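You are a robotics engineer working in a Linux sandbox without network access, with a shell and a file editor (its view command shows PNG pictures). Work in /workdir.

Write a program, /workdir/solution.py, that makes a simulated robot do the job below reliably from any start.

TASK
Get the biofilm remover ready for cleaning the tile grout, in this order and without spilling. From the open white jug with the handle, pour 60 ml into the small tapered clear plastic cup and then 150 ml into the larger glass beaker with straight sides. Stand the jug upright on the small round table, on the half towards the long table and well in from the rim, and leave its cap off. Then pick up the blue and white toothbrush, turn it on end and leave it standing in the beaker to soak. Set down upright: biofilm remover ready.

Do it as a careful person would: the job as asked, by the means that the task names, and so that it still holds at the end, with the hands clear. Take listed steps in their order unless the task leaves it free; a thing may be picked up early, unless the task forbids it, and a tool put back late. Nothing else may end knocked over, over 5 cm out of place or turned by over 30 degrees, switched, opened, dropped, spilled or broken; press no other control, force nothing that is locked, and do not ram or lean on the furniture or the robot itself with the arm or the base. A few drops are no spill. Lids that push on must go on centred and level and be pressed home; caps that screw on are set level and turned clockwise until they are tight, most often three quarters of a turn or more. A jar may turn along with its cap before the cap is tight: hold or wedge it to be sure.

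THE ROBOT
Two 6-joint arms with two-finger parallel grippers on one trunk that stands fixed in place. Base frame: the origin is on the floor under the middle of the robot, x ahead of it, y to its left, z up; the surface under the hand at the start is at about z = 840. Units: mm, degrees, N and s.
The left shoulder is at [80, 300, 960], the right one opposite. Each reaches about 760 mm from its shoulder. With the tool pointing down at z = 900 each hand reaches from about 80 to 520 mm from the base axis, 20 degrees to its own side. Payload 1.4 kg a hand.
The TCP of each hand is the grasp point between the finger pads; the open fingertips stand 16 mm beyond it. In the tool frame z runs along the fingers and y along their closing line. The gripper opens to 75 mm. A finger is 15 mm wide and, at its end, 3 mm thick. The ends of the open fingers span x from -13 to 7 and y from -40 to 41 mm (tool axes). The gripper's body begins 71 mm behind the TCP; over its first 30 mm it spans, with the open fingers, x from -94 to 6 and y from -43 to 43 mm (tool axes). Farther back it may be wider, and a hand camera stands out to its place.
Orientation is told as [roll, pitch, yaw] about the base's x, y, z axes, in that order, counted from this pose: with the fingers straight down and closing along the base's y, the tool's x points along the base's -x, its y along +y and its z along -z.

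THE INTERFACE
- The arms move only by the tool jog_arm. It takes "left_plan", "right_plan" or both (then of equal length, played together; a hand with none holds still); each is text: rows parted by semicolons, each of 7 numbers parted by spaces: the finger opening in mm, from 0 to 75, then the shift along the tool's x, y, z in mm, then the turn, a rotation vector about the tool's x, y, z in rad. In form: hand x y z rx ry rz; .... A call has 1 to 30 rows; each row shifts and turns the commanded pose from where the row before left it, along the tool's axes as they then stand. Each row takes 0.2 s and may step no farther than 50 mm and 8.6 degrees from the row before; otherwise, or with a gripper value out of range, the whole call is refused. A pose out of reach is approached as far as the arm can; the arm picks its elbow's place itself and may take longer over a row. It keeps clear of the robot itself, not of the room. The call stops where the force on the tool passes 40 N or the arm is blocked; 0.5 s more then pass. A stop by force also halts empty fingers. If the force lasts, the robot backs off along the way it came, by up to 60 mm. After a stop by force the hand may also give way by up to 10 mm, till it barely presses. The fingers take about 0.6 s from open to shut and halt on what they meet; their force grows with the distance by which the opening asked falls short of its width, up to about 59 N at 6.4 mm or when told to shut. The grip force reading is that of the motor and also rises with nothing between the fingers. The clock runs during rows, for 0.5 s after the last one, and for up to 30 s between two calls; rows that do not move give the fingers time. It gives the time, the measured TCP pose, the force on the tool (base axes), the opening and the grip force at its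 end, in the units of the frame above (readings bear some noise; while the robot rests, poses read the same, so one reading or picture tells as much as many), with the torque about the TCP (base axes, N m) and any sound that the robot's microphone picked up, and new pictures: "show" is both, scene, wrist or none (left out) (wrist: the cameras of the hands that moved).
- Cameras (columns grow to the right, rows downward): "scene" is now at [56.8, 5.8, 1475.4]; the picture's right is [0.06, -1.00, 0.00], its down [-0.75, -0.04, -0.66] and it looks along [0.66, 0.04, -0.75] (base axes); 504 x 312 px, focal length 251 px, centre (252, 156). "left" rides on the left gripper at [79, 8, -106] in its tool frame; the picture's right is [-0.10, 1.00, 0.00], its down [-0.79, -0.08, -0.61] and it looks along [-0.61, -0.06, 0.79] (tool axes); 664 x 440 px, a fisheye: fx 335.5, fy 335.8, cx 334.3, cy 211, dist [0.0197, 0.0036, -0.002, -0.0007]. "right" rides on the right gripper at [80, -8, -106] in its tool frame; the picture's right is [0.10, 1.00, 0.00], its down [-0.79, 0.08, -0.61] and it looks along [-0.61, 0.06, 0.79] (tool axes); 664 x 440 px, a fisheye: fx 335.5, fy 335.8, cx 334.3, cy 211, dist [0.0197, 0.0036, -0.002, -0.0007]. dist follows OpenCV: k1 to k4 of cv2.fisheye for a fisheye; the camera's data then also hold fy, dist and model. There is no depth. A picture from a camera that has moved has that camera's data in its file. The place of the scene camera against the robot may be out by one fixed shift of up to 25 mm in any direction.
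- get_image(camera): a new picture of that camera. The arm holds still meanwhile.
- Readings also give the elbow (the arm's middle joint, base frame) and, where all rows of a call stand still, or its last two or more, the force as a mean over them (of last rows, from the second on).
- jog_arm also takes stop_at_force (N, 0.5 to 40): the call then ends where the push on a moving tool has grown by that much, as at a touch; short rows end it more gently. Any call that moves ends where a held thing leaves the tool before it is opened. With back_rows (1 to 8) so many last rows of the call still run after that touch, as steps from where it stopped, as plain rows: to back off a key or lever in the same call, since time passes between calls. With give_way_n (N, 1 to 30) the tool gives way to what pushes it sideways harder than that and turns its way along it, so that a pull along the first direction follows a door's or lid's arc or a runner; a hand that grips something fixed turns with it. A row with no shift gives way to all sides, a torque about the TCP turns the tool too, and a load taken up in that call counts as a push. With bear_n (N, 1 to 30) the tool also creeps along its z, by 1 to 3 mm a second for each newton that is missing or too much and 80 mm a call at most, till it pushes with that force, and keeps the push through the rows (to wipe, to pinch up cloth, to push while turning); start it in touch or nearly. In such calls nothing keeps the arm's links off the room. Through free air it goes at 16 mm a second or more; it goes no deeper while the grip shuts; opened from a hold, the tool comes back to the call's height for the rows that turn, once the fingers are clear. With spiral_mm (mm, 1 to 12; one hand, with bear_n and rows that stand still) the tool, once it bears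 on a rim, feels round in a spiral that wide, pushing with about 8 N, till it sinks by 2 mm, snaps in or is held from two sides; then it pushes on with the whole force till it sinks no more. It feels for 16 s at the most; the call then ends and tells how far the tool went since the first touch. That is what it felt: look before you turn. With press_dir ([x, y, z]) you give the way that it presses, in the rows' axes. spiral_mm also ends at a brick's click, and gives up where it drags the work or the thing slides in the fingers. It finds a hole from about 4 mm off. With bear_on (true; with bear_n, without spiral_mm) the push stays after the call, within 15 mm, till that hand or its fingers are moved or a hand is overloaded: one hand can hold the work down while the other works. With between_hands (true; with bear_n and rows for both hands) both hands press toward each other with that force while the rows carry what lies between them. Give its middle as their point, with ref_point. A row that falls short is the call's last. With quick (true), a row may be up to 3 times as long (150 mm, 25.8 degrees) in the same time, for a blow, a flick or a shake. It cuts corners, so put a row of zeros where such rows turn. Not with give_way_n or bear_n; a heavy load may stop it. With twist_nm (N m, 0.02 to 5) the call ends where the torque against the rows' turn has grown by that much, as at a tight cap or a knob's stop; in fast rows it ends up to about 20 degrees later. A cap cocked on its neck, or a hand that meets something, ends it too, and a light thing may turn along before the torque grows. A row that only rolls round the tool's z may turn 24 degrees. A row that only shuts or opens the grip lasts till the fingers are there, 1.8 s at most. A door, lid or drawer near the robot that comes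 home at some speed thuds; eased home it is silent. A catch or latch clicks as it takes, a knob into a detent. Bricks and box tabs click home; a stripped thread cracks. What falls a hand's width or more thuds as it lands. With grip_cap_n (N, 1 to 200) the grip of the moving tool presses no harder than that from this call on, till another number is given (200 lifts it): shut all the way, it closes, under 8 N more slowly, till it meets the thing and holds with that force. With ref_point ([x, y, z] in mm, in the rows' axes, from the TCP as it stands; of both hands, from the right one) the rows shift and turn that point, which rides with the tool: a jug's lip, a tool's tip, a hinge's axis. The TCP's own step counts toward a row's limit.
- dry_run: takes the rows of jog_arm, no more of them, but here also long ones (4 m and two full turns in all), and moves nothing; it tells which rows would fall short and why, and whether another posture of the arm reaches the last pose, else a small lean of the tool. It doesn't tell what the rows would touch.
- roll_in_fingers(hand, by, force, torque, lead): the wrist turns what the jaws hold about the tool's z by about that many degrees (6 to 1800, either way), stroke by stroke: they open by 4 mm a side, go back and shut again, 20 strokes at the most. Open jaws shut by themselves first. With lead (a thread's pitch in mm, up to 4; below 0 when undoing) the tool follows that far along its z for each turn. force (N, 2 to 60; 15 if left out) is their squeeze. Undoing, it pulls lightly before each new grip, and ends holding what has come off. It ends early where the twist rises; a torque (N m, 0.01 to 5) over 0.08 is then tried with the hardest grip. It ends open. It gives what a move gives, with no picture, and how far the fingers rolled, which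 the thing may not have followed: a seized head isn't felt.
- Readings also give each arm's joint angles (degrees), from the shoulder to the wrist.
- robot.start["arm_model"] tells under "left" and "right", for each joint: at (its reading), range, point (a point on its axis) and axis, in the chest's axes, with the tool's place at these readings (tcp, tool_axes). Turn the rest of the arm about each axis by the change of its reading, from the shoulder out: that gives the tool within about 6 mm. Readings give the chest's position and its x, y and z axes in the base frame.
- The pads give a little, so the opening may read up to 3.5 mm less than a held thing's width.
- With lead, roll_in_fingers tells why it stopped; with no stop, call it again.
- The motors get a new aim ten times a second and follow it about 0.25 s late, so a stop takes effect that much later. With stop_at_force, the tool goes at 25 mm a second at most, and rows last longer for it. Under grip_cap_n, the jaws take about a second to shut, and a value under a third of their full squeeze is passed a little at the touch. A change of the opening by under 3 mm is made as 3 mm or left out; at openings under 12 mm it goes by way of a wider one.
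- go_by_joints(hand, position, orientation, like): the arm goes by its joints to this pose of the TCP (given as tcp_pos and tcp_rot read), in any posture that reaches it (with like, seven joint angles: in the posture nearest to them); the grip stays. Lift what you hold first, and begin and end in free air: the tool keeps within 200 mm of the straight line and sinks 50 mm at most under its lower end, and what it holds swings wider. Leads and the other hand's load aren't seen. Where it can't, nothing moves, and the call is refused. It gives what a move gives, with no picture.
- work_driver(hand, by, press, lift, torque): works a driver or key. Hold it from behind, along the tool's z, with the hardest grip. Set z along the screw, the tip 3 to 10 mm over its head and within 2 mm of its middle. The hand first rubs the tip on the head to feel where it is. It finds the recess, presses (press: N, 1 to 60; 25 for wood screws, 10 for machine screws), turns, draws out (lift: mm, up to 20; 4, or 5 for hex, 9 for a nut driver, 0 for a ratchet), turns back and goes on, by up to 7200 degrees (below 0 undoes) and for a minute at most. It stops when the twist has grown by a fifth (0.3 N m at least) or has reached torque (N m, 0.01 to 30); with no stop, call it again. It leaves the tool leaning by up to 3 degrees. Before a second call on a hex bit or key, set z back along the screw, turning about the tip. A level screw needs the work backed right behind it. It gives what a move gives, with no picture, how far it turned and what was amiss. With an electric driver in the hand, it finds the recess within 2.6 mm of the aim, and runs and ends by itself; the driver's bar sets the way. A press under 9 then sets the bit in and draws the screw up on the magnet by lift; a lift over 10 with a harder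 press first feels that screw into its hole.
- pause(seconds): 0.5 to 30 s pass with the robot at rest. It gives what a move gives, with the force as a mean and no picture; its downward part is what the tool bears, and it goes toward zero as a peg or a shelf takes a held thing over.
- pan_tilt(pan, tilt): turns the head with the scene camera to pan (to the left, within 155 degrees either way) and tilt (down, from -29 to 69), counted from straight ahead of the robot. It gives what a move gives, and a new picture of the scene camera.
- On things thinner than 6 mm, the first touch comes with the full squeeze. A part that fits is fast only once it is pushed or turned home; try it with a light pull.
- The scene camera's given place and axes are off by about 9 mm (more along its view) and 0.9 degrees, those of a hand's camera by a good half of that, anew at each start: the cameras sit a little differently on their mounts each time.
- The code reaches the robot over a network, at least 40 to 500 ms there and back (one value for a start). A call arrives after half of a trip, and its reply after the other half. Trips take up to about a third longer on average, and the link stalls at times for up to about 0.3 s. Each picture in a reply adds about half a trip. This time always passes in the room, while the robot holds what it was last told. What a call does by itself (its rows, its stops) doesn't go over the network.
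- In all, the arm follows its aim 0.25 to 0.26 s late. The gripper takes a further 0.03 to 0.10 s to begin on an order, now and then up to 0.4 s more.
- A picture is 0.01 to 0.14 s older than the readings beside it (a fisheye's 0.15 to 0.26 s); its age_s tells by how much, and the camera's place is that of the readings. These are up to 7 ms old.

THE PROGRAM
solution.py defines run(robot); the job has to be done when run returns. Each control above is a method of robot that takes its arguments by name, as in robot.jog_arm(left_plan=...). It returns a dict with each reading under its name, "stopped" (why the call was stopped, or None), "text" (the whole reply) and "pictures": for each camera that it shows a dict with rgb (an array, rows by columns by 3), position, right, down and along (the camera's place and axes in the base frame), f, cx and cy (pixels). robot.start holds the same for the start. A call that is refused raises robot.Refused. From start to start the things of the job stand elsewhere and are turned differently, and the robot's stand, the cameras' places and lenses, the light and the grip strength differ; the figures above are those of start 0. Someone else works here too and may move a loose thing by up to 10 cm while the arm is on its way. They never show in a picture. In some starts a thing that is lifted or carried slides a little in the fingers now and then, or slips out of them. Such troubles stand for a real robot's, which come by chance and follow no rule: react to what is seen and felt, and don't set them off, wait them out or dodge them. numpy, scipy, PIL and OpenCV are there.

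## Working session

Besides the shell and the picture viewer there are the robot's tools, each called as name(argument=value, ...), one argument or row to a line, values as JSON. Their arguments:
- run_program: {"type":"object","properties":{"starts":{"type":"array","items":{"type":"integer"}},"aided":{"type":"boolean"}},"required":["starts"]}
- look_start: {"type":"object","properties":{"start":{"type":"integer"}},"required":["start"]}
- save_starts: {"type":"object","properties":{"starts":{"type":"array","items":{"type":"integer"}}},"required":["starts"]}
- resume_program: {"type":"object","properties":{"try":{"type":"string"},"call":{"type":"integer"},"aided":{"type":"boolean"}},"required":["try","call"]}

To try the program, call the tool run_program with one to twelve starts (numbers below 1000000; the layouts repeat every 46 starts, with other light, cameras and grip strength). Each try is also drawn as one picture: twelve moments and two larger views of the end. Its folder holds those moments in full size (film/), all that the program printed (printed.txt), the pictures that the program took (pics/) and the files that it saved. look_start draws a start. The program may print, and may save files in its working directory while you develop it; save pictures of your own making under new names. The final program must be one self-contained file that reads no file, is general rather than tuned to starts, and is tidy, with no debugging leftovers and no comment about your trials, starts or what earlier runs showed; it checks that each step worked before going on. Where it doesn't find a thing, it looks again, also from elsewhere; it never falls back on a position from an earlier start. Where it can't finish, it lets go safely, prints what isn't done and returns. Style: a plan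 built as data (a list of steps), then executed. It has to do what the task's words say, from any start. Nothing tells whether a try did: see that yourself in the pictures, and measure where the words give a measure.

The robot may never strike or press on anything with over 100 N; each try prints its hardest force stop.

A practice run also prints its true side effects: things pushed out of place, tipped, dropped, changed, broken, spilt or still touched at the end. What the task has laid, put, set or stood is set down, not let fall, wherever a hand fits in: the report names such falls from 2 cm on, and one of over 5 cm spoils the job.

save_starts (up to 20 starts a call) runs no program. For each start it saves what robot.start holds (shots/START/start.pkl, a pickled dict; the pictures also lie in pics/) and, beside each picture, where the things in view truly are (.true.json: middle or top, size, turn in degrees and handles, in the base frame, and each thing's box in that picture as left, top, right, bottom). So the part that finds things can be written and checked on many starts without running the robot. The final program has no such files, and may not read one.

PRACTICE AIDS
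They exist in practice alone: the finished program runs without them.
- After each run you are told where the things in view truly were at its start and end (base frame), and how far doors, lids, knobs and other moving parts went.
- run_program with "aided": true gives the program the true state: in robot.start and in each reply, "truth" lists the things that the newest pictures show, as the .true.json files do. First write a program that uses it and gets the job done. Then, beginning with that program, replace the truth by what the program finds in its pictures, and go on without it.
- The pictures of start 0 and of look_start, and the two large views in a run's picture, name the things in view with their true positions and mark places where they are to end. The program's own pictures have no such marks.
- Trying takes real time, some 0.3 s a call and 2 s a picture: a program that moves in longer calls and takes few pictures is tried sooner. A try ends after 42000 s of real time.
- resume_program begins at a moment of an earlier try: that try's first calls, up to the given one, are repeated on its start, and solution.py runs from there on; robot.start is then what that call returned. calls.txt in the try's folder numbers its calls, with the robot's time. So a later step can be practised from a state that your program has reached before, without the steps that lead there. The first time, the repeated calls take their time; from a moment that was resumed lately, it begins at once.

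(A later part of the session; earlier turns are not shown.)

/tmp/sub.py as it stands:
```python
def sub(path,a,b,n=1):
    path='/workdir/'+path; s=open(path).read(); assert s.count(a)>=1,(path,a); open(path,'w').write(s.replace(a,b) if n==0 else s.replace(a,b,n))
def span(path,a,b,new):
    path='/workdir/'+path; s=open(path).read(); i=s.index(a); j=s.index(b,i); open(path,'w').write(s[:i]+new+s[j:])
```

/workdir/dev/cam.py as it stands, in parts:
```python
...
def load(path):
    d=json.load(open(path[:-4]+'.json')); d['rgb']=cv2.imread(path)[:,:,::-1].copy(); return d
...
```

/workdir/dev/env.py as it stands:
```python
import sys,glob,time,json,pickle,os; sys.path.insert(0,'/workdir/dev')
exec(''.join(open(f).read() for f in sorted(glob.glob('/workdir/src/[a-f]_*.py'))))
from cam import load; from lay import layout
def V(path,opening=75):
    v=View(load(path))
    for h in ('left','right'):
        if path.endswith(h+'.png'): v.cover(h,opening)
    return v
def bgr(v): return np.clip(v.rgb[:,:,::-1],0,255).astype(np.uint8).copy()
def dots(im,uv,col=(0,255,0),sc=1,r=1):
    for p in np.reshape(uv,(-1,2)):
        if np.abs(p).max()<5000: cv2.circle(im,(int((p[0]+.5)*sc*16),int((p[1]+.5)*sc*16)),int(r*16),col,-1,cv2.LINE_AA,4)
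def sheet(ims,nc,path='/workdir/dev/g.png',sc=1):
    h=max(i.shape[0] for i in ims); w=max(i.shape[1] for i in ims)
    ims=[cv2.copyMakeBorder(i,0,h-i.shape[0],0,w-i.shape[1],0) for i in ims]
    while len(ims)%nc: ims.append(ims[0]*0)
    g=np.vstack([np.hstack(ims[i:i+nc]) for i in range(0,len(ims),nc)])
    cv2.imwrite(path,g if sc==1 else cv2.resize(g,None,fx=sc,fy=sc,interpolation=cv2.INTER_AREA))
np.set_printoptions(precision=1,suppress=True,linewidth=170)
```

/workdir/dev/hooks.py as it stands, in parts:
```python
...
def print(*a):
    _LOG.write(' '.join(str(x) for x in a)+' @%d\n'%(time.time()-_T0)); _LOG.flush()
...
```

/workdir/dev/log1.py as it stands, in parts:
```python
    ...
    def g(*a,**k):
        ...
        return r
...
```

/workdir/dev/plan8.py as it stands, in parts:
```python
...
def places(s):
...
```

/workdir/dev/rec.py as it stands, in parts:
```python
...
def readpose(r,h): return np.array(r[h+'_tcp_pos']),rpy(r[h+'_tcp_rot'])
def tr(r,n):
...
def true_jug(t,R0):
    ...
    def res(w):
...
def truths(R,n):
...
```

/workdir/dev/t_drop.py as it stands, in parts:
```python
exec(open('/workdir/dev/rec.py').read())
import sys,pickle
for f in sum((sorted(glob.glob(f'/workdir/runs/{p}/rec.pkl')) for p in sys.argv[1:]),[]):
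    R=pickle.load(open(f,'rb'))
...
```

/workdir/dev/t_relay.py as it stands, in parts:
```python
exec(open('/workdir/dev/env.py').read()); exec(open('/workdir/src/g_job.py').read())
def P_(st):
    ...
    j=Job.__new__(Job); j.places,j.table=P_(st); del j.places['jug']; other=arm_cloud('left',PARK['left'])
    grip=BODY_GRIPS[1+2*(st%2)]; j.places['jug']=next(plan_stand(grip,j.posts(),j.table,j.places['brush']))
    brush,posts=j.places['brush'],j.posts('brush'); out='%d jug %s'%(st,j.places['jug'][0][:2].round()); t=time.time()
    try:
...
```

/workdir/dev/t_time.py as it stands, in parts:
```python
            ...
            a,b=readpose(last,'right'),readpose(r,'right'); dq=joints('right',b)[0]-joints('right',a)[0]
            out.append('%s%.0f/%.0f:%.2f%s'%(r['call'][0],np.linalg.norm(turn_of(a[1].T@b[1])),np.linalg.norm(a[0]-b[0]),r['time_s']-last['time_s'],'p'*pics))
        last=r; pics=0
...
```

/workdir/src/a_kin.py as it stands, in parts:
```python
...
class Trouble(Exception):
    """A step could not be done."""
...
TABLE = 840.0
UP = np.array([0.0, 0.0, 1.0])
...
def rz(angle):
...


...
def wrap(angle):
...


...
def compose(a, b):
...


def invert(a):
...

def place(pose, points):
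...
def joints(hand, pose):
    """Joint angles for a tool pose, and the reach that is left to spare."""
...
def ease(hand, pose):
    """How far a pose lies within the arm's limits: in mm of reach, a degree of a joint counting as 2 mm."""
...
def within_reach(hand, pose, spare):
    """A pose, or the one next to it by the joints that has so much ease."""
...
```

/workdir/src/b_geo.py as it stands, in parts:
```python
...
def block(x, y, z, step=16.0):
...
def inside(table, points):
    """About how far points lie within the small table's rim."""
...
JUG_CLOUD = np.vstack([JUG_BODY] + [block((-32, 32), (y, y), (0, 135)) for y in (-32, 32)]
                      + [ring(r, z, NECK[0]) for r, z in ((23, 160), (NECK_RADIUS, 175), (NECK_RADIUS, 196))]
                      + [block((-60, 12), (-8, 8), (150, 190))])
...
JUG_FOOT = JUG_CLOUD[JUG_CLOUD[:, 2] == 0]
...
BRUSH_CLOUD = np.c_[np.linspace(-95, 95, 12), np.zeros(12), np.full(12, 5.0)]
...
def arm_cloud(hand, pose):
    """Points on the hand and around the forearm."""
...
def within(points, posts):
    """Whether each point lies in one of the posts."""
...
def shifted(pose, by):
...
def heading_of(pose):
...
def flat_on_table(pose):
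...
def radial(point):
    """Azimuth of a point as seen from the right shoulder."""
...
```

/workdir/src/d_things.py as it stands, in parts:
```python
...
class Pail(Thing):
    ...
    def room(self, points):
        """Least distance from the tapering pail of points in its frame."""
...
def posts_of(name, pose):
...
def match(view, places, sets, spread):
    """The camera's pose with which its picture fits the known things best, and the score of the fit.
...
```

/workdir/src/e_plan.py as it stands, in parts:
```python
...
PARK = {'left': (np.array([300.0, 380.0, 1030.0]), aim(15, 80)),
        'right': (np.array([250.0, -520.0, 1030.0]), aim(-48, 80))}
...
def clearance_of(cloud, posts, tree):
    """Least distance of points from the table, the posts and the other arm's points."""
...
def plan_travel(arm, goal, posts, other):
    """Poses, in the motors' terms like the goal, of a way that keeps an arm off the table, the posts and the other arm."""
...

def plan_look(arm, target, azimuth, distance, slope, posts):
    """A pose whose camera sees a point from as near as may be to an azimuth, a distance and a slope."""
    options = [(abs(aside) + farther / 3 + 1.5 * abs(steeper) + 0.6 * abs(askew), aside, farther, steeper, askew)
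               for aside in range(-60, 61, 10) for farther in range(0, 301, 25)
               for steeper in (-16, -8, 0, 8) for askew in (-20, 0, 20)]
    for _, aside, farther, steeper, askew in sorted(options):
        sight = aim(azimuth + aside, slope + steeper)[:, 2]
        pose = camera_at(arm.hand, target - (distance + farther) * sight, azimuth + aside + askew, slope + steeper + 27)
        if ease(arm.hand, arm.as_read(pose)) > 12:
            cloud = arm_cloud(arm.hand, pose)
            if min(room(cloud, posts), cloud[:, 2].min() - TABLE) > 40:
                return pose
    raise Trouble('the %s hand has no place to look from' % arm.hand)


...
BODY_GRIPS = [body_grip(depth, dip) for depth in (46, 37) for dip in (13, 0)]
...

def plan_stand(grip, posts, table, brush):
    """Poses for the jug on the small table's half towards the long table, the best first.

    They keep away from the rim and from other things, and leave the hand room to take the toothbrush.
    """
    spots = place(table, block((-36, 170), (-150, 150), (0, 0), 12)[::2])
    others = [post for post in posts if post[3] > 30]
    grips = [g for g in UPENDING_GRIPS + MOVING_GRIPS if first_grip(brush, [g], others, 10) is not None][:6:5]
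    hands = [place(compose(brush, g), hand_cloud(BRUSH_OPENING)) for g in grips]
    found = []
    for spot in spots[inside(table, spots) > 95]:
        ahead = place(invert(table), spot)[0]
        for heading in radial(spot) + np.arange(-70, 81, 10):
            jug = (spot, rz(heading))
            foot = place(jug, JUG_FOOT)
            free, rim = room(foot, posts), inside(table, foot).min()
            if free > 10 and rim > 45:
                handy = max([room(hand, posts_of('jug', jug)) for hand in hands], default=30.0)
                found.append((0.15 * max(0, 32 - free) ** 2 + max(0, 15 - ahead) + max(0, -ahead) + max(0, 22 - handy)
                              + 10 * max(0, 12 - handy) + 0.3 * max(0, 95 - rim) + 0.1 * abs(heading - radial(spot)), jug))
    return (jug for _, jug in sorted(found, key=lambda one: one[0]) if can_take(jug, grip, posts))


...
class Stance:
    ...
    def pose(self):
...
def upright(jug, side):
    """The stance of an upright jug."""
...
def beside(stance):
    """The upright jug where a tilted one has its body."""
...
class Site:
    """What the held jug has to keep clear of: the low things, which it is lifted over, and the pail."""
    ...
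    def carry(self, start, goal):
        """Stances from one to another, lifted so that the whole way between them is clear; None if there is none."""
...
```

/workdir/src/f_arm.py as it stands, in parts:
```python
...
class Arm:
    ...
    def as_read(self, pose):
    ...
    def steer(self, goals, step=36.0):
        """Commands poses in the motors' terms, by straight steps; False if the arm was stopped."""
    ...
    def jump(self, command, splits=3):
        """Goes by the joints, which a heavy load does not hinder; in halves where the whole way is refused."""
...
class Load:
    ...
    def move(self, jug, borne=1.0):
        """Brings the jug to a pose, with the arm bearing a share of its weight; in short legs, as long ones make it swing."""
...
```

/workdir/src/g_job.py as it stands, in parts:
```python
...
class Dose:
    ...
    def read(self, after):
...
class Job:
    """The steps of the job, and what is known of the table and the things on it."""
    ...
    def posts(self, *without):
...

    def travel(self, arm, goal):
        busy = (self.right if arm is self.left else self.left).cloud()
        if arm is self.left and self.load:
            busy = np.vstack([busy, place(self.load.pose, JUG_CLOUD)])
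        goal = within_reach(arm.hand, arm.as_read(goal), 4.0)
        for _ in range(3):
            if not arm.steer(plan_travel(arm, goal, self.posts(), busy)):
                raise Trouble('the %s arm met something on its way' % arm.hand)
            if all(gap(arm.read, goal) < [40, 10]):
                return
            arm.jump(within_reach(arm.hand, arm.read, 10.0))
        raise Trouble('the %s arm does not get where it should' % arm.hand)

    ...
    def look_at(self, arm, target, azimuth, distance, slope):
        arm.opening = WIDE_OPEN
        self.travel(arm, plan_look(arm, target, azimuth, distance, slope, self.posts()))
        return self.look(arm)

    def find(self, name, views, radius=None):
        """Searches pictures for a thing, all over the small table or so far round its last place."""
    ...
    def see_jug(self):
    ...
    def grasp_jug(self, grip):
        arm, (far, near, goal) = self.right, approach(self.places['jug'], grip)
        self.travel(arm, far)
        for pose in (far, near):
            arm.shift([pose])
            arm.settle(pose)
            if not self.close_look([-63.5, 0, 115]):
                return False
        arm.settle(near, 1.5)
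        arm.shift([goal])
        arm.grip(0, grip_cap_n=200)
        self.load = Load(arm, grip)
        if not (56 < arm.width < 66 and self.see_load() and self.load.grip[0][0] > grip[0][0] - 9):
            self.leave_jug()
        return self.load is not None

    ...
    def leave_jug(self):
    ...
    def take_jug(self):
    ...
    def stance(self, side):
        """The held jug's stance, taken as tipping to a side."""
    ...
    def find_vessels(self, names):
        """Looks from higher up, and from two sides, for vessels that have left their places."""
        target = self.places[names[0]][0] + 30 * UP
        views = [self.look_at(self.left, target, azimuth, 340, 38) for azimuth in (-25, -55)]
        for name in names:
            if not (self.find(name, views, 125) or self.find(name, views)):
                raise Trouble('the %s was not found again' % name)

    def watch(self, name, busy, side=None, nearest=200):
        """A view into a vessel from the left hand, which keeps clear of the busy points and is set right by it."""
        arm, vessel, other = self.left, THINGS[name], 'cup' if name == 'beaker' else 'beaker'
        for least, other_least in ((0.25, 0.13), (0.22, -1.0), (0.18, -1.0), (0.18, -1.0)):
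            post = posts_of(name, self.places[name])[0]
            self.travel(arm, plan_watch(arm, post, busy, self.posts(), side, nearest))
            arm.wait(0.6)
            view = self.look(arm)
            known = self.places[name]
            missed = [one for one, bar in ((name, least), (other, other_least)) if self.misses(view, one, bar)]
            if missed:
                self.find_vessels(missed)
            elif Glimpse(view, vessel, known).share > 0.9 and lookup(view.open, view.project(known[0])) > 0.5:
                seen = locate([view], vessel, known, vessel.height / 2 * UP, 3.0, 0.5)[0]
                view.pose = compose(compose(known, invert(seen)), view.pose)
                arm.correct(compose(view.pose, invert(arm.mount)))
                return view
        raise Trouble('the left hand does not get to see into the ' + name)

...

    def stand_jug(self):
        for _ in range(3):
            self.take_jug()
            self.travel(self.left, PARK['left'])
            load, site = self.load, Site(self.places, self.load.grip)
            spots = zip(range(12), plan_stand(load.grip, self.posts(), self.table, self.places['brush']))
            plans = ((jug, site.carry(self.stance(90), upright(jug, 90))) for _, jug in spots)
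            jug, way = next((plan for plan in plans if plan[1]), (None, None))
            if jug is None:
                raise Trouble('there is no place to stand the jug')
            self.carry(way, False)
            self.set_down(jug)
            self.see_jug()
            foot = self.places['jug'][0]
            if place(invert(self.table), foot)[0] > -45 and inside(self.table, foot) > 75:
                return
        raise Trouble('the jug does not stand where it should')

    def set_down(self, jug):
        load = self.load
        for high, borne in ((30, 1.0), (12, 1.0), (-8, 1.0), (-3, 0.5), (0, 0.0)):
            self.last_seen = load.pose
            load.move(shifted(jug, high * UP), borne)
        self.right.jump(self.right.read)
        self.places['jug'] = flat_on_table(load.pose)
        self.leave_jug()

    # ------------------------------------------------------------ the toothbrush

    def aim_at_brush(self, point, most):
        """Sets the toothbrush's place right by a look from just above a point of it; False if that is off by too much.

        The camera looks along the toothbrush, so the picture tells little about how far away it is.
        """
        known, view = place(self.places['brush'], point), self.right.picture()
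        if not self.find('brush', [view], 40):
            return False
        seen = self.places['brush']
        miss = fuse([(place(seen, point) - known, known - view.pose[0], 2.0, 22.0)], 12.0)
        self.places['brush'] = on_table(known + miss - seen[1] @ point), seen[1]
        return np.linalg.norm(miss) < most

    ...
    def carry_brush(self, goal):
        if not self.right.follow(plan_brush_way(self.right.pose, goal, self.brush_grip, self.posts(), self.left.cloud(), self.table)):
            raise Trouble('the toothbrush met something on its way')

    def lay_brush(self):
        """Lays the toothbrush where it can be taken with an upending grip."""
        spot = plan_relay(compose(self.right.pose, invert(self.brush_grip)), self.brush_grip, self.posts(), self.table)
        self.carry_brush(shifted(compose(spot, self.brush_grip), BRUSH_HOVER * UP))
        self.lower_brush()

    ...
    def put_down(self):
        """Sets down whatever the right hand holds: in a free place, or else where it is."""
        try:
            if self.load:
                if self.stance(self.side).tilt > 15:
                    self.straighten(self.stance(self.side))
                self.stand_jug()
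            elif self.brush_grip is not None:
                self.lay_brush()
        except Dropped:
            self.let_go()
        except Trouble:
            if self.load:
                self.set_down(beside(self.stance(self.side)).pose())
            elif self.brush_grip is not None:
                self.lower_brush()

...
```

```bash
cd /workdir; cat > dev/t_stand.py <<'E'
exec(open('/workdir/dev/rec.py').read())
import pickle,sys,glob
for f in sum((sorted(glob.glob(f'/workdir/runs/{p}/rec.pkl')) for p in sys.argv[1:]),[]):
    R=pickle.load(open(f,'rb'))
    for k,r in enumerate(R):
        if 'set_down' in r['stack'] and 'leave_jug' in r['stack'] and 'grip' in r['stack']:
            T=truths(R,r['n']); P=r['places']
            if 'jug' not in T or 'jug' not in P: continue
            prev=R[k-1]; t=tr(prev,'jug')
            e=(T['jug'][0]-T['beaker'][0])-(P['jug'][0]-P['beaker'][0])
            feet=place(T['jug'],JUG_FOOT)
            gaps={n:room(feet,posts_of(n,T[n])) for n in ('cup','beaker','pail','brush','cap') if n in T}
            bg=room(place(P['jug'],JUG_FOOT),[p for n in P if n!='jug' for p in posts_of(n,P[n])])
            zs=[]
            for x in R[k-7:k]:
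                if x.get('grip') is not None and 'time_s' in x:
                    rd=readpose(x,'right'); fx=x['fix']['right']; jp=compose((rd[0]+fx[0],rd[1]@fx[1]),invert(x['grip'])); tt=tr(x,'jug')
                    zs.append('%.0f/%.0f'%(jp[0][2]-TABLE,tt['centre'][2]-938))
            print(f.split('/')[-2].replace('_start','/'),'at',T['jug'][0][:2].round(),'err r/t',(e@rz(radial(T['jug'][0])))[:2].round(),'dh %.0f'%wrap(heading_of(T['jug'])-heading_of(P['jug'])),'believed gap %.0f'%bg,'true',min(gaps,key=gaps.get),'%.0f'%min(gaps.values()),'x %.0f'%(rz(-45)@(T['jug'][0]-T['beaker'][0]-[72,-228,0]))[0],'z',' '.join(zs))
E
python3 dev/t_stand.py '027*' '028*' '029*' '030*' '031*'
```

```text
027/1 at [ 633. -116.] err r/t [1. 8.] dh -2 believed gap 29 true pail 31 x 14 z 33/33 11/11 0/1 0/0 -2/0 -2/0
027/16 at [ 625. -204.] err r/t [-10.  15.] dh -2 believed gap 24 true cup 14 x -4 z 21/29 16/25 -7/2 -8/1 -9/1 -10/1
027/34 at [683. -65.] err r/t [1. 1.] dh 1 believed gap -9 true brush 10 x 87 z 46/53 27/16 26/16 9/1 7/1 7/1
027/34 at [699. -57.] err r/t [-4.  1.] dh 0 believed gap 19 true beaker 17 x 104 z 15/9 16/11 4/0 3/0 1/0 1/0
027/44 at [ 631. -148.] err r/t [ 1. -5.] dh -2 believed gap 31 true pail 28 x -9 z 27/29 8/10 -1/1 -2/0 -4/0 -5/0
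027/6 at [ 670. -157.] err r/t [ 3. -9.] dh 0 believed gap 41 true pail 29 x 12 z 28/29 7/7 1/1 0/2 -2/1 -2/1
028/17 at [ 645. -113.] err r/t [ 6. 18.] dh 2 believed gap 14 true cup 8 x 25 z 32/20 11/0 10/0 10/0 8/0 9/0
028/21 at [ 632. -105.] err r/t [ 4. 16.] dh 0 believed gap 24 true cup 7 x 21 z 22/19 16/14 3/1 2/1 0/1 0/1
028/22 at [ 638. -190.] err r/t [ 4. 15.] dh -1 believed gap 20 true cup 15 x 16 z 13/10 18/16 1/0 -0/0 -2/0 -2/0
028/25 at [629. -58.] err r/t [-3. 16.] dh -0 believed gap 25 true cup 15 x 3 z 21/3 21/3 18/1 16/1 14/1 15/1
028/27 at [647. -54.] err r/t [12. -7.] dh 5 believed gap 29 true cup 21 x 18 z 32/32 11/11 3/3 1/2 -2/2 -2/2
028/27 at [630. -29.] err r/t [0. 6.] dh -1 believed gap 25 true cup 26 x 24 z 32/26 10/3 8/2 7/2 3/1 3/1
028/29 at [ 701. -119.] err r/t [-3.  7.] dh -0 believed gap 27 true cup 28 x 10 z 21/15 20/16 4/0 3/0 1/0 1/0
028/36 at [ 657. -131.] err r/t [-33.   7.] dh -2 believed gap 34 true brush 20 x 21 z 30/22 12/4 10/1 8/1 6/1 6/1
028/4 at [ 629. -135.] err r/t [-7. -4.] dh 1 believed gap 22 true cup 25 x -1 z 23/22 17/16 0/0 -0/0 -2/0 -2/0
028/41 at [ 703. -145.] err r/t [-5. 13.] dh -0 believed gap 13 true cup 10 x -7 z 23/12 20/5 15/2 14/2 12/2 13/2
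028/43 at [ 674. -164.] err r/t [-2.  7.] dh -1 believed gap 18 true cup 16 x 10 z 23/14 18/10 8/1 7/1 5/1 4/1
028/44 at [ 636. -115.] err r/t [1. 6.] dh -2 believed gap 35 true pail 30 x 17 z 39/37 17/17 -0/1 -1/1 -4/0 -5/0
028/7 at [ 615. -131.] err r/t [-8.  2.] dh -1 believed gap 27 true cup 34 x -9 z 25/27 15/19 -3/1 -4/0 -5/0 -6/0
028/7 at [ 645. -139.] err r/t [13. -2.] dh -0 believed gap 26 true pail 15 x 6 z 33/28 10/4 6/1 5/1 3/1 3/1
029/24 at [ 636. -157.] err r/t [  2. -22.] dh 0 believed gap 30 true pail 11 x -13 z 35/46 10/20 -7/5 -11/1 -11/1 -12/1
029/27 at [626. -31.] err r/t [-5. -5.] dh 2 believed gap 21 true cup 31 x 20 z 31/15 18/2 17/2 15/2 13/1 12/1
029/30 at [ 637. -119.] err r/t [1. 2.] dh 2 believed gap 32 true pail 28 x 15 z 33/27 14/8 5/0 3/0 0/0 1/0
029/38 at [ 629. -196.] err r/t [ 0. -3.] dh 1 believed gap 28 true pail 28 x 5 z 32/31 13/11 2/1 1/1 -2/1 -3/0
030/50 at [ 632. -126.] err r/t [-7. 14.] dh -2 believed gap 19 true beaker 21 x 7 z 23/18 18/13 4/0 4/0 2/0 2/0
030/64 at [ 595. -105.] err r/t [-6. -2.] dh 1 believed gap 27 true cup 34 x -25 z 24/26 19/22 -2/0 -3/0 -5/0 -5/0
030/69 at [ 646. -124.] err r/t [-3.  2.] dh -0 believed gap 25 true pail 22 x 18 z 25/20 11/7 5/0 3/0 1/0 1/0
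030/70 at [ 632. -122.] err r/t [-1.  5.] dh -0 believed gap 25 true cup 20 x 9 z 23/19 19/15 5/1 4/1 4/1 4/1
030/76 at [649. -86.] err r/t [-3. 10.] dh -2 believed gap 34 true pail 39 x 47 z 26/25 11/10 2/2 1/2 -2/1 -3/1
030/81 at [638. -43.] err r/t [3. 6.] dh -0 believed gap 26 true cup 24 x 20 z 23/24 19/21 -0/2 -2/1 -4/1 -4/1
030/82 at [ 680. -119.] err r/t [ 1. 14.] dh -5 believed gap 38 true brush 22 x 46 z 28/27 8/8 1/1 -1/0 -4/0 -4/0
030/84 at [ 632. -180.] err r/t [-5. 12.] dh -2 believed gap 25 true cup 20 x 18 z 22/13 19/11 9/0 8/0 5/0 5/0
030/85 at [637. -81.] err r/t [ 1. 18.] dh 1 believed gap 36 true cup 37 x 42 z 29/30 15/17 -1/1 -2/1 -4/1 -5/1
030/85 at [645. -99.] err r/t [-2.  1.] dh -2 believed gap 38 true cup 35 x 35 z 35/28 24/18 5/0 4/0 2/0 2/0
030/85 at [ 639. -114.] err r/t [-31.   1.] dh 1 believed gap 18 true pail 33 x 20 z 44/2 42/1 42/1 42/1 40/0 41/0
030/86 at [619. -56.] err r/t [-7.  9.] dh -1 believed gap 23 true cup 22 x -3 z 21/11 18/8 11/2 10/2 8/1 8/1
030/88 at [ 672. -125.] err r/t [3. 8.] dh 3 believed gap 33 true cup 29 x 36 z 33/30 6/4 5/3 5/3 1/1 1/1
030/91 at [ 660. -120.] err r/t [3. 9.] dh -2 believed gap 24 true cup 23 x -19 z 16/14 20/18 2/0 -0/0 -2/0 -2/0
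031/50 at [ 629. -129.] err r/t [-10.  12.] dh 1 believed gap 20 true brush 26 x 3 z 57/57 29/29 13/14 -1/0 -2/0 -3/0 -3/0
031/55 at [667. -78.] err r/t [-3.  9.] dh -1 believed gap 34 true pail 37 x 16 z 32/34 3/4 -1/1 -3/1 -5/1 -5/1
031/58 at [613. -86.] err r/t [9. 8.] dh 1 believed gap 26 true beaker 15 x 21 z 34/23 10/0 9/1 9/0 7/0 7/0
031/64 at [ 608. -113.] err r/t [-0. -1.] dh 1 believed gap 25 true cup 27 x -1 z 26/29 18/22 -4/0 -4/0 -6/0 -6/0
031/70 at [ 631. -125.] err r/t [-3.  5.] dh 1 believed gap 27 true cup 27 x 6 z 21/16 21/16 7/1 7/1 6/1 6/1
031/73 at [632. -51.] err r/t [-1.  0.] dh -5 believed gap 26 true beaker 27 x 43 z 26/27 10/11 -0/1 -2/1 -5/1 -5/1
031/79 at [ 637. -122.] err r/t [-7.  1.] dh -2 believed gap 26 true pail 28 x 1 z 30/24 9/3 7/0 5/0 2/0 2/0
031/80 at [750.  -9.] err r/t [25. 20.] dh -15 believed gap 4 true cup 33 x 167 z 63/65 60/63 57/61 56/61 52/60 55/60
031/82 at [ 678. -130.] err r/t [-7.  5.] dh -4 believed gap 33 true brush 30 x 37 z 30/30 13/9 7/3 5/3 3/3 2/3
031/85 at [646. -97.] err r/t [-4.  1.] dh -1 believed gap 31 true cup 33 x 37 z 24/17 10/2 9/1 7/1 5/1 5/0
031/86 at [618. -59.] err r/t [-6.  7.] dh -1 believed gap 25 true cup 25 x -6 z 20/17 20/17 3/1 2/1 -0/1 -0/1
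031/91 at [ 668. -109.] err r/t [ 1. 10.] dh -1 believed gap 15 true cup 10 x -6 z 22/21 19/18 2/1 -0/1 -2/0 -2/0
```

```bash
cd /workdir; cat > dev/t_stand2.py <<'E'
exec(open('/workdir/dev/rec.py').read())
import pickle,sys,glob
E=[]
for f in sum((sorted(glob.glob(f'/workdir/runs/{p}/rec.pkl')) for p in sys.argv[1:]),[]):
    R=pickle.load(open(f,'rb')); g=None
    for k,r in enumerate(R):
        if 'grasp_jug' in r['stack'] and 'grip' in r['stack'] and 'leave_jug' not in r['stack']: g=r; poured=False
        if 'aim_lip' in r['stack']: poured=True
        if 'set_down' in r['stack'] and 'turn_joints' in r['stack'] and 'set_down' not in R[k-1]['stack'] and g and poured:
            x=r; T=truths(R,x['n']); P=x['places']; tt=tr(x,'jug')
            if x.get('grip') is None: continue
            rd=readpose(x,'right'); row=[]
            for fx in (x['fix']['right'],g['fix']['right']):
                jp=compose((rd[0]+fx[0],rd[1]@fx[1]),invert(x['grip'])); tj=true_jug(tt,jp[1])
                ref=np.mean([P[n][0]-T[n][0] for n in('cup','beaker')],0)
                row.append((place(tj,[0,0,30])+ref-place(jp,[0,0,30]))@rz(radial(tj[0])))
            E.append(row)
E=np.array(E); print(len(E))
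for w in (0,.25,.5,.75,1):
    e=E[:,0]*(1-w)+E[:,1]*w; print(w,'mean',e.mean(0).round(1),'sd',e.std(0).round(1),'max',np.abs(e).max(0).round())
E
python3 dev/t_stand2.py '027*' '028*' '029*' '030*' '031*'
```

```text
0Traceback (most recent call last):
  File "/workdir/dev/t_stand2.py", line 20, in <module>
    e=E[:,0]*(1-w)+E[:,1]*w; print(w,'mean',e.mean(0).round(1),'sd',e.std(0).round(1),'max',np.abs(e).max(0).round())
      ~^^^^^
IndexError: too many indices for array: array is 1-dimensional, but 2 were indexed
```

```bash
cd /workdir; python3 - <<'E'
import pickle
R=pickle.load(open('runs/031_start64/rec.pkl','rb'))
for r in R:
    if 'stand_jug' in r['stack'] or 'set_down' in r['stack'] or 'grasp_jug' in r['stack']: print(r['n'],r['stack'])
E
```

```text
13 ['take_jug', 'grasp_jug', 'travel', 'steer', 'play']
14 ['grasp_jug', 'shift', 'follow', 'steer', 'play']
15 ['take_jug', 'grasp_jug', 'g', 'close_look', 'picture']
16 ['grasp_jug', 'shift', 'follow', 'steer', 'play']
17 ['take_jug', 'grasp_jug', 'g', 'close_look', 'picture']
18 ['take_jug', 'grasp_jug', 'settle', 'steer', 'play']
19 ['take_jug', 'grasp_jug', 'settle', 'steer', 'play']
20 ['grasp_jug', 'shift', 'follow', 'steer', 'play']
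21 ['attempt', 'take_jug', 'grasp_jug', 'grip', 'play']
22 ['take_jug', 'grasp_jug', 'g', 'see_load', 'picture']
91 ['attempt', 'stand_jug', 'travel', 'steer', 'play']
93 ['stand_jug', 'carry', 'g', 'see_load', 'picture']
95 ['stand_jug', 'carry', 'g', 'see_load', 'picture']
97 ['stand_jug', 'carry', 'g', 'see_load', 'picture']
100 ['stand_jug', 'carry', 'g', 'see_load', 'picture']
106 ['_att2', 'attempt', 'stand_jug', 'set_down', 'jump']
107 ['stand_jug', 'set_down', 'leave_jug', 'grip', 'play']
108 ['set_down', 'leave_jug', 'follow', 'steer', 'play']
```

```bash
cd /workdir; python3 - <<'E'
import re
s=open('dev/t_stand2.py').read()
s=s.replace("if 'set_down' in r['stack'] and 'turn_joints' in r['stack'] and 'set_down' not in R[k-1]['stack'] and g and poured:\n            x=r;","if r['stack'][-3:]==['stand_jug','set_down','jump'] and g and poured:\n            x=R[k-5];")
open('dev/t_stand2.py','w').write(s)
E
python3 dev/t_stand2.py '027*' '028*' '029*' '030*' '031*'
```

```text
41
0 mean [-2.6  6.2 -4.1] sd [5.6 6.8 7.7] max [22. 17. 42.]
0.25 mean [-2.3  5.6 -3.6] sd [4.9 6.  6.3] max [18. 17. 32.]
0.5 mean [-2.   5.  -3.2] sd [4.7 6.  5.2] max [13. 19. 23.]
0.75 mean [-1.6  4.4 -2.7] sd [5.2 6.7 4.6] max [19. 21. 14.]
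1 mean [-1.3  3.8 -2.3] sd [6.2 8.  4.9] max [24. 23. 14.]
```

```bash
cd /workdir; awk '{ if ($1 ~ /^[0-9]+$/) n=$1; if (n>=160 && n<=175) print }' runs/031_start80/log.txt | grep "load err" | cut -c1-200; cat > /tmp/a.py <<'E'
exec(open('/workdir/dev/rec.py').read())
import pickle
R=pickle.load(open('/workdir/runs/031_start80/rec.pkl','rb'))
for r in R:
    if r['n'] in (163,167,169,171):
        P=r['places']; rd=readpose(r,'right'); fx=r['fix']['right']; jp=compose((rd[0]+fx[0],rd[1]@fx[1]),invert(r['grip']))
        print(r['n'],jp[0],heading_of(jp),true_jug(tr(r,'jug'),jp[1])[0],joints('right',rd),fx[0],{k:v[0][:2].round() for k,v in P.items()})
print(truths(R,163))
E
python3 /tmp/a.py
```

```text
      load err [ -3.2  -1.8 -20.4] [-0.3  1.8 -0.4] dq [-0.   1.6  0.9 -0.7  0.4  0.1] borne 1.0 @812
      load err [ 6.1  0.9 34.6] [ 0.6 -4.5  0.2] dq [ 0.  -1.8 -1.3 -1.1 -0.3 -0.5] borne 1.0 @824
      load err [1.1 4.5 7.2] [ 1.  -0.6  0.5] dq [ 0.  -0.  -0.5 -0.4 -0.3  0.8] borne 1.0 @830
      load err [ -6.9  -1.7 -16.5] [-1.3  2.2  0.5] dq [ 0.  -0.1  1.5  1.1 -0.5  0. ] borne 1.0 @836
      load err [ 8.7  3.9 33.3] [ 2.  -3.8 -0.1] dq [-0.1 -1.3 -1.1 -1.9  0.  -0. ] borne 1.0 @841
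      load err [12.1  7.6 47.6] [ 3.4 -6.  -0.5] dq [ 0.2 -1.6 -1.2 -4.2  0.7 -0.1] borne 1.0 @843
      load err [17.7  7.8 64.6] [ 4.6 -8.2 -0.4] dq [-0.1 -2.3 -1.3 -5.8  0.3  0. ] borne 1.0 @846
      load err [16.5 10.4 58.8] [ 4.9 -8.  -0.2] dq [ 0.1 -1.7 -1.1 -6.3  0.5  0.4] borne 0.5 @848
      load err [16.2  9.8 52.4] [ 5.3 -7.5 -0.5] dq [-0.  -1.3 -0.9 -6.4  0.7  1. ] borne 0.0 @851
163 [646.3 -43.4 998.5] 51.02782421257306 [626.  -48.1 996.3] (array([ 12.9,  25.6,  84.7, -29.4, -36.3,   6.9]), 95.62414593330709) [  1.9   3.7 -25.7] {'pail': array([ 826., -190.]), 'brush': array([583., -48.]), 'cap': array([ 595., -284.]), 'beaker': array([617.,  54.]), 'cup': array([761.,  38.])}
167 [713.  -40.  919.5] 2.1210753377884966 [710.8 -41.4 921.3] (array([ 28.8,  44.6,  71.8, -36.4,  27.9,  -2.3]), 64.84268610371089) [  1.9   3.7 -25.7] {'pail': array([ 826., -190.]), 'brush': array([583., -48.]), 'cap': array([ 595., -284.]), 'beaker': array([617.,  54.]), 'cup': array([761.,  38.])}
169 [728.6 -34.4 903.3] 1.4949643830963426 [725.5 -33.5 905.2] (array([ 28.6,  48.2,  76.3, -51. ,  28.3,  -2.1]), 74.84788413064729) [  1.9   3.7 -25.7] {'pail': array([ 826., -190.]), 'brush': array([583., -48.]), 'cap': array([ 595., -284.]), 'beaker': array([617.,  54.]), 'cup': array([761.,  38.])}
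171 [737.6 -30.5 896.6] 0.9363996622469738 [737.4 -29.2 902.2] (array([ 28.6,  51.2,  78.1, -60.9,  28.6,  -2. ]), 79.0746200800055) [  1.9   3.7 -25.7] {'pail': array([ 826., -190.]), 'brush': array([583., -48.]), 'cap': array([ 595., -284.]), 'beaker': array([617.,  54.]), 'cup': array([761.,  38.])}
{'jug': (array([633., -46., 840.]), array([[ 0.6, -0.8,  0. ],
       [ 0.8,  0.6,  0. ],
       [ 0. ,  0. ,  1. ]])), 'beaker': (array([615.,  46., 840.]), array([[-0.7, -0.7,  0. ],
       [ 0.7, -0.7,  0. ],
       [ 0. ,  0. ,  1. ]])), 'cup': (array([758.,  20., 840.]), array([[-0.3,  1. ,  0. ],
       [-1. , -0.3,  0. ],
       [ 0. ,  0. ,  1. ]])), 'brush': (array([583., -58., 840.]), array([[ 0.8,  0.6,  0. ],
       [-0.6,  0.8,  0. ],
       [ 0. ,  0. ,  1. ]])), 'cap': (array([ 594., -297.,  840.]), array([[-0.7, -0.7,  0. ],
       [ 0.7, -0.7,  0. ],
       [ 0. ,  0. ,  1. ]])), 'pail': (array([ 823., -204.,  840.]), array([[ 1., -0.,  0.],
       [ 0.,  1.,  0.],
       [ 0.,  0.,  1.]]))}
```

```bash
cd /workdir; cat > /tmp/a.py <<'E'
import glob,re
for f in sorted(glob.glob('/workdir/runs/02[789]*/log.txt')+glob.glob('/workdir/runs/03*/log.txt')):
    L=open(f).read().split('\n'); step=''
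    for k,l in enumerate(L):
        if re.match(r'## [a-z]',l): step=l[3:].split(' @')[0]
        if 'MISSED' in l:
            finds=[x.strip()[2:].split(' cpu')[0] for x in L[k:k+32] if '. find ' in x or '. search' in x][:3]
            print(f.split('/')[-2].replace('_start','/'),step,'|',L[k-1].strip()[2:22],l.strip()[2:16],'|',finds)
E
python3 /tmp/a.py | cut -c1-230; sed -n 1,410p src/d_things.py | grep -n "sure" 
```

```text
030/50 soak_brush () | nudge glimpse 0.11 c misses cup ##  | ['search cup 0.17 err [-0.6  3.4] ', 'find cup True err [-0.6  3.4] ']
030/64 pour ('beaker', 150.0) | nudge glimpse 0.06 c misses beaker  | ['search beaker 0.47 err [12.8 -0.7] ', 'find beaker True err [12.8 -0.7] ']
031/50 soak_brush () | nudge glimpse 0.09 c misses cup ##  | ['search cup 0.19 err [-16.  114.7] ', 'find cup False ', 'search cup 0.19 err [-16.  114.7] ']
031/50 soak_brush () | nudge glimpse 0.09 c misses cup ##  | ['search pail 0.75 err [-1.4 -7.3] ', 'find pail True err [-1.4 -7.3] ', 'search jug 0.96 err [-0.1 -5.8] -1']
031/50 soak_brush () | nudge glimpse 0.09 c misses cup ##  | []
031/58 soak_brush () | nudge glimpse 0.04 c misses cup ##  | ['search cup 0.12 err [ 14.5 -90.1] ', 'find cup False ', 'search cup 0.15 err [ 177.  -245.1] ']
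031/73 pour ('beaker', 150.0) | nudge glimpse 0.14 c misses beaker  | ['search beaker 0.50 err [-8.4  5.3] ', 'find beaker True err [-8.4  5.3] ']
031/79 pour ('beaker', 150.0) | nudge glimpse 0.01 c misses beaker  | ['search beaker 0.56 err [ 1.1 14.3] ', 'find beaker True err [ 1.1 14.3] ']
67:    round, coloured, posts, sure, weight, step = True, False, (), 0.3, 1.0, 7.0
78:    sure, step = 0.2, 4.0
101:    posts, sure, step = [(0, 116, 190)], 0.42, 12.0
120:    posts, sure, weight = [(0, 22, 22)], 0.35, 0.5
127:    round, posts, sure, step = False, [(-34, 37, 190), (0, 34, 190), (34, 37, 196)], 0.55, 12.0
161:    round, coloured, posts, sure, weight = False, True, [(x, 11, 17) for x in range(-85, 86, 17)], 1.15, 0.35
175:    round, coloured, sure = False, True, 0.9
```

```bash
cd /workdir; python3 - <<'E'
exec(open('/tmp/sub.py').read())
G='src/g_job.py'; P='src/e_plan.py'
sub(G,'''    def travel(self, arm, goal):
        busy = (self.right if arm is self.left else self.left).cloud()
        if arm is self.left and self.load:
            busy = np.vstack([busy, place(self.load.pose, JUG_CLOUD)])
        goal = within_reach(arm.hand, arm.as_read(goal), 4.0)
        for _ in range(3):
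            if not arm.steer(plan_travel(arm, goal, self.posts(), busy)):''','''    def in_the_way(self, arm):
        """Points on the other arm and on what it holds."""
        if arm is self.right:
            return self.left.cloud()
        clouds = [self.right.cloud()]
        if self.load:
            clouds.append(place(self.load.pose, JUG_CLOUD))
        if self.brush_grip is not None:
            clouds.append(place(self.held_brush(), BRUSH_CLOUD))
        return np.vstack(clouds)

    def travel(self, arm, goal):
        goal = within_reach(arm.hand, arm.as_read(goal), 4.0)
        for _ in range(3):
            if not arm.steer(plan_travel(arm, goal, self.posts(), self.in_the_way(arm))):''')
sub(G,"plan_look(arm, target, azimuth, distance, slope, self.posts())","plan_look(arm, target, azimuth, distance, slope, self.posts(), self.in_the_way(arm))")
sub(P,'''def plan_look(arm, target, azimuth, distance, slope, posts):
    """A pose whose camera sees a point from as near as may be to an azimuth, a distance and a slope."""
''','''def plan_look(arm, target, azimuth, distance, slope, posts, other):
    """A pose whose camera sees a point from as near as may be to an azimuth, a distance and a slope."""
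    tree = cKDTree(other)
''')
sub(P,'''        if ease(arm.hand, arm.as_read(pose)) > 12:
            cloud = arm_cloud(arm.hand, pose)
            if min(room(cloud, posts), cloud[:, 2].min() - TABLE) > 40:
                return pose
''','''        if ease(arm.hand, arm.as_read(pose)) > 12 and clearance_of(arm_cloud(arm.hand, pose), posts, tree) > 40:
            return pose
''')
sub(G,'''        """Looks from higher up, and from two sides, for vessels that have left their places."""
        target = self.places[names[0]][0] + 30 * UP
        views = [self.look_at(self.left, target, azimuth, 340, 38) for azimuth in (-25, -55)]
        for name in names:
            if not (self.find(name, views, 125) or self.find(name, views)):
                raise Trouble('the %s was not found again' % name)
''','''        """Looks from higher up, and from two sides, for vessels that have left their places; gives those it finds."""
        target = self.places[names[0]][0] + 30 * UP
        views = [self.look_at(self.left, target, azimuth, 340, 38) for azimuth in (-25, -55)]
        return [name for name in names if self.find(name, views, 125) or self.find(name, views)]
''')
sub(G,'''        for least, other_least in ((0.25, 0.13), (0.22, -1.0), (0.18, -1.0), (0.18, -1.0)):
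''','''        busy = np.vstack([busy, self.in_the_way(arm)])
        for least, other_least in ((0.25, 0.13 if self.load else -1.0), (0.22, -1.0), (0.18, -1.0), (0.18, -1.0)):
''')
sub(G,'''                self.find_vessels(missed)
''','''                if name not in self.find_vessels(missed) and name in missed:
                    raise Trouble('the %s was not found again' % name)
''')
sub(G,'''    def aim_at_brush(self, point, most):''','''    def held_brush(self):
        return compose(self.right.pose, invert(self.brush_grip))

    def aim_at_brush(self, point, most):''')
s=open('/workdir/'+G).read()
a,b=s.split("    def aim_at_brush",1)
b=b.replace("compose(self.right.pose, invert(self.brush_grip))","self.held_brush()")
open('/workdir/'+G,'w').write(a+"    def aim_at_brush"+b)
sub(G,"self.posts(), self.left.cloud(), self.table)):","self.posts(), self.left.cloud(), self.table)):")
span(G,"    def stand_jug(self):","    # ------------------------------------------------------------ the toothbrush",'''    def stand_jug(self):
        barred = []
        for _ in range(5):
            self.take_jug()
            self.travel(self.left, PARK['left'])
            site = Site(self.places, self.load.grip)
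            spots = zip(range(12), plan_stand(site.grip, self.posts(), self.table, self.places['brush'], barred))
            plans = ((jug, site.carry(self.stance(90), upright(jug, 90))) for _, jug in spots)
            jug, way = next((plan for plan in plans if plan[1]), (None, None))
            if jug is None:
                raise Trouble('there is no place to stand the jug')
            self.carry(way, False)
            if not self.lower_jug(jug) and len(barred) < 2:
                barred.append(jug[0])
                continue
            self.release_jug(jug)
            self.see_jug()
            foot = self.places['jug'][0]
            if place(invert(self.table), foot)[0] > -45 and inside(self.table, foot) > 75:
                return
        raise Trouble('the jug does not stand where it should')

    def lower_jug(self, jug):
        """Lowers the jug onto the table; False if it comes to rest on something else."""
        for high in (30, 12, -8):
            self.last_seen = self.load.pose
            self.load.move(shifted(jug, high * UP))
        return self.load.pose[0][2] < TABLE + 35

    def release_jug(self, jug):
        """Lets the table take the jug's weight, and lets go."""
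        for high, borne in ((-3, 0.5), (0, 0.0)):
            self.load.move(shifted(jug, high * UP), borne)
        self.right.jump(self.right.read)
        self.places['jug'] = flat_on_table(self.load.pose)
        self.leave_jug()

''')
sub(G,'''                self.set_down(beside(self.stance(self.side)).pose())
''','''                jug = beside(self.stance(self.side)).pose()
                self.lower_jug(jug)
                self.release_jug(jug)
''')
sub(P,'''def plan_stand(grip, posts, table, brush):
    """Poses for the jug on the small table's half towards the long table, the best first.

    They keep away from the rim and from other things, and leave the hand room to take the toothbrush.
    """
    spots = place(table, block((-36, 170), (-150, 150), (0, 0), 12)[::2])
    others = [post for post in posts if post[3] > 30]
''','''def plan_stand(grip, posts, table, brush, barred):
    """Poses for the jug on the small table's half towards the long table, the best first.

    They keep away from the rim, the barred spots and other things, most of all from the vessels,
    and leave the hand room to take the toothbrush.
    """
    spots = place(table, block((-36, 170), (-150, 150), (0, 0), 12)[::2])
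    spots = spots[~within(spots + UP, [(*spot[:2], 30, 2) for spot in barred])]
    others = [post for post in posts if post[3] > 30]
    vessels = [post for post in others if post[3] < 150]
''')
sub(P,'''                found.append((0.15 * max(0, 32 - free) ** 2 + max(0, 15 - ahead)''','''                found.append((0.08 * max(0, 30 - free) ** 2 + 0.12 * max(0, 40 - room(foot, vessels)) ** 2 + max(0, 15 - ahead)''')
E
sed -n '/^def plan_stand/,/^# -----/p' src/e_plan.py; grep -n "set_down" -r src dev/*.py | head; cat /tmp/sub.py
```

```text
def plan_stand(grip, posts, table, brush, barred):
    """Poses for the jug on the small table's half towards the long table, the best first.

    They keep away from the rim, the barred spots and other things, most of all from the vessels,
    and leave the hand room to take the toothbrush.
    """
    spots = place(table, block((-36, 170), (-150, 150), (0, 0), 12)[::2])
    spots = spots[~within(spots + UP, [(*spot[:2], 30, 2) for spot in barred])]
    others = [post for post in posts if post[3] > 30]
    vessels = [post for post in others if post[3] < 150]
    grips = [g for g in UPENDING_GRIPS + MOVING_GRIPS if first_grip(brush, [g], others, 10) is not None][:6:5]
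    hands = [place(compose(brush, g), hand_cloud(BRUSH_OPENING)) for g in grips]
    found = []
    for spot in spots[inside(table, spots) > 95]:
        ahead = place(invert(table), spot)[0]
        for heading in radial(spot) + np.arange(-70, 81, 10):
            jug = (spot, rz(heading))
            foot = place(jug, JUG_FOOT)
            free, rim = room(foot, posts), inside(table, foot).min()
            if free > 10 and rim > 45:
                handy = max([room(hand, posts_of('jug', jug)) for hand in hands], default=30.0)
                found.append((0.08 * max(0, 30 - free) ** 2 + 0.12 * max(0, 40 - room(foot, vessels)) ** 2 + max(0, 15 - ahead) + max(0, -ahead) + max(0, 22 - handy)
                              + 10 * max(0, 12 - handy) + 0.3 * max(0, 95 - rim) + 0.1 * abs(heading - radial(spot)), jug))
    return (jug for _, jug in sorted(found, key=lambda one: one[0]) if can_take(jug, grip, posts))


# ---------------------------------------------------------------- planning: the pours
dev/moves.py:10:            held=n=='jug' and (r.get('grip') is not None or st&{'twist_jug','leave_jug','grasp_jug','let_go','set_down'}) or n=='brush' and (r.get('brush_grip') is not None or st&{'lower_brush','soak_brush','let_go'} or 'grip' in st)
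dev/t_lead.py:10:        if r['call']=='go_by_joints' and r.get('grip') and tr(r,'jug') and tr(r,'jug').get('handles') and prev is not None and r['right_width']>50 and r['right_force'][2]<-4 and not {'set_down'}&set(r['stack']):
dev/t_stand.py:6:        if 'set_down' in r['stack'] and 'leave_jug' in r['stack'] and 'grip' in r['stack']:
dev/t_stand2.py:9:        if r['stack'][-3:]==['stand_jug','set_down','jump'] and g and poured:
def sub(path,a,b,n=1):
    path='/workdir/'+path; s=open(path).read(); assert s.count(a)>=1,(path,a); open(path,'w').write(s.replace(a,b) if n==0 else s.replace(a,b,n))
def span(path,a,b,new):
    path='/workdir/'+path; s=open(path).read(); i=s.index(a); j=s.index(b,i); open(path,'w').write(s[:i]+new+s[j:])
```

```bash
cd /workdir; python3 - <<'E'
exec(open('/tmp/sub.py').read())
P='src/e_plan.py'
span(P,"                found.append((0.08 * max(0, 30 - free)","    return (jug for _, jug in sorted",'''                crowded = 0.08 * max(0, 30 - free) ** 2 + 0.12 * max(0, 40 - room(foot, vessels)) ** 2
                found.append((crowded + max(0, 15 - ahead) + max(0, -ahead) + max(0, 22 - handy) + 10 * max(0, 12 - handy)
                              + 0.3 * max(0, 95 - rim) + 0.1 * abs(heading - radial(spot)), jug))
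''')
sub('dev/moves.py',"'set_down'}","'set_down','lower_jug','release_jug'}")
sub('dev/t_stand.py',"if 'set_down' in r['stack'] and","if {'set_down','release_jug'}&set(r['stack']) and")
sub('dev/t_relay.py',"j.places['brush']))\n","j.places['brush'],[]))\n")
E
cat > dev/t_stand3.py <<'E'
exec(open('/workdir/dev/t_relay.py').read().split('def expo')[0])
out=[]
for st in range(int(sys.argv[1]),46,2):
    j=Job.__new__(Job); j.places,j.table=P_(st); del j.places['jug']
    jug=next(plan_stand(BODY_GRIPS[1],j.posts(),j.table,j.places['brush'],[])); f=place(jug,JUG_FOOT)
    out.append('%d: x%.0f y%.0f v%.0f a%.0f rim%.0f'%(st,*place(invert(j.table),jug[0])[:2],room(f,posts_of('cup',j.places['cup'])+posts_of('beaker',j.places['beaker'])),room(f,j.posts()),inside(j.table,f).min()))
print(' | '.join(out))
E
python3 dev/t_stand3.py 0 & python3 dev/t_stand3.py 1; wait
```

```text
1: x-2 y92 v34 a28 rim99 | 3: x-2 y81 v35 a17 rim109 | 5: x-13 y81 v37 a37 rim128 | 7: x-25 y69 v29 a18 rim122 | 9: x21 y104 v53 a37 rim96 | 11: x-2 y138 v31 a20 rim60 | 13: x21 y92 v37 a28 rim109 | 15: x-2 y92 v40 a29 rim101 | 17: x-25 y81 v30 a30 rim131 | 19: x10 y127 v32 a32 rim86 | 21: x-25 y81 v29 a29 rim129 | 23: x10 y81 v38 a38 rim125 | 25: x-25 y69 v36 a18 rim121 | 27: x10 y104 v37 a37 rim104 | 29: x-2 y81 v34 a17 rim109 | 31: x-25 y69 v34 a18 rim118 | 33: x33 y104 v41 a35 rim95 | 35: x-13 y92 v31 a31 rim119 | 37: x-13 y81 v36 a36 rim134 | 39: x21 y104 v48 a36 rim94 | 41: x-36 y69 v38 a29 rim114 | 43: x-13 y69 v30 a14 rim127 | 45: x-36 y58 v32 a16 rim129
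0: x10 y92 v37 a27 rim104 | 2: x21 y104 v45 a35 rim92 | 4: x10 y138 v21 a21 rim67 | 6: x21 y104 v52 a35 rim92 | 8: x21 y92 v68 a33 rim114 | 10: x-36 y58 v34 a18 rim127 | 12: x-2 y127 v26 a26 rim71 | 14: x10 y115 v31 a31 rim93 | 16: x-25 y69 v36 a33 rim145 | 18: x-2 y127 v35 a35 rim71 | 20: x10 y115 v32 a32 rim89 | 22: x-36 y69 v38 a25 rim117 | 24: x-25 y81 v36 a28 rim107 | 26: x21 y92 v73 a30 rim112 | 28: x-2 y127 v30 a30 rim71 | 30: x44 y104 v53 a35 rim95 | 32: x10 y115 v36 a36 rim86 | 34: x-25 y58 v126 a10 rim139 | 36: x21 y104 v64 a40 rim98 | 38: x-13 y81 v36 a24 rim114 | 40: x-25 y81 v35 a28 rim106 | 42: x33 y104 v37 a28 rim78 | 44: x44 y104 v47 a35 rim95
```

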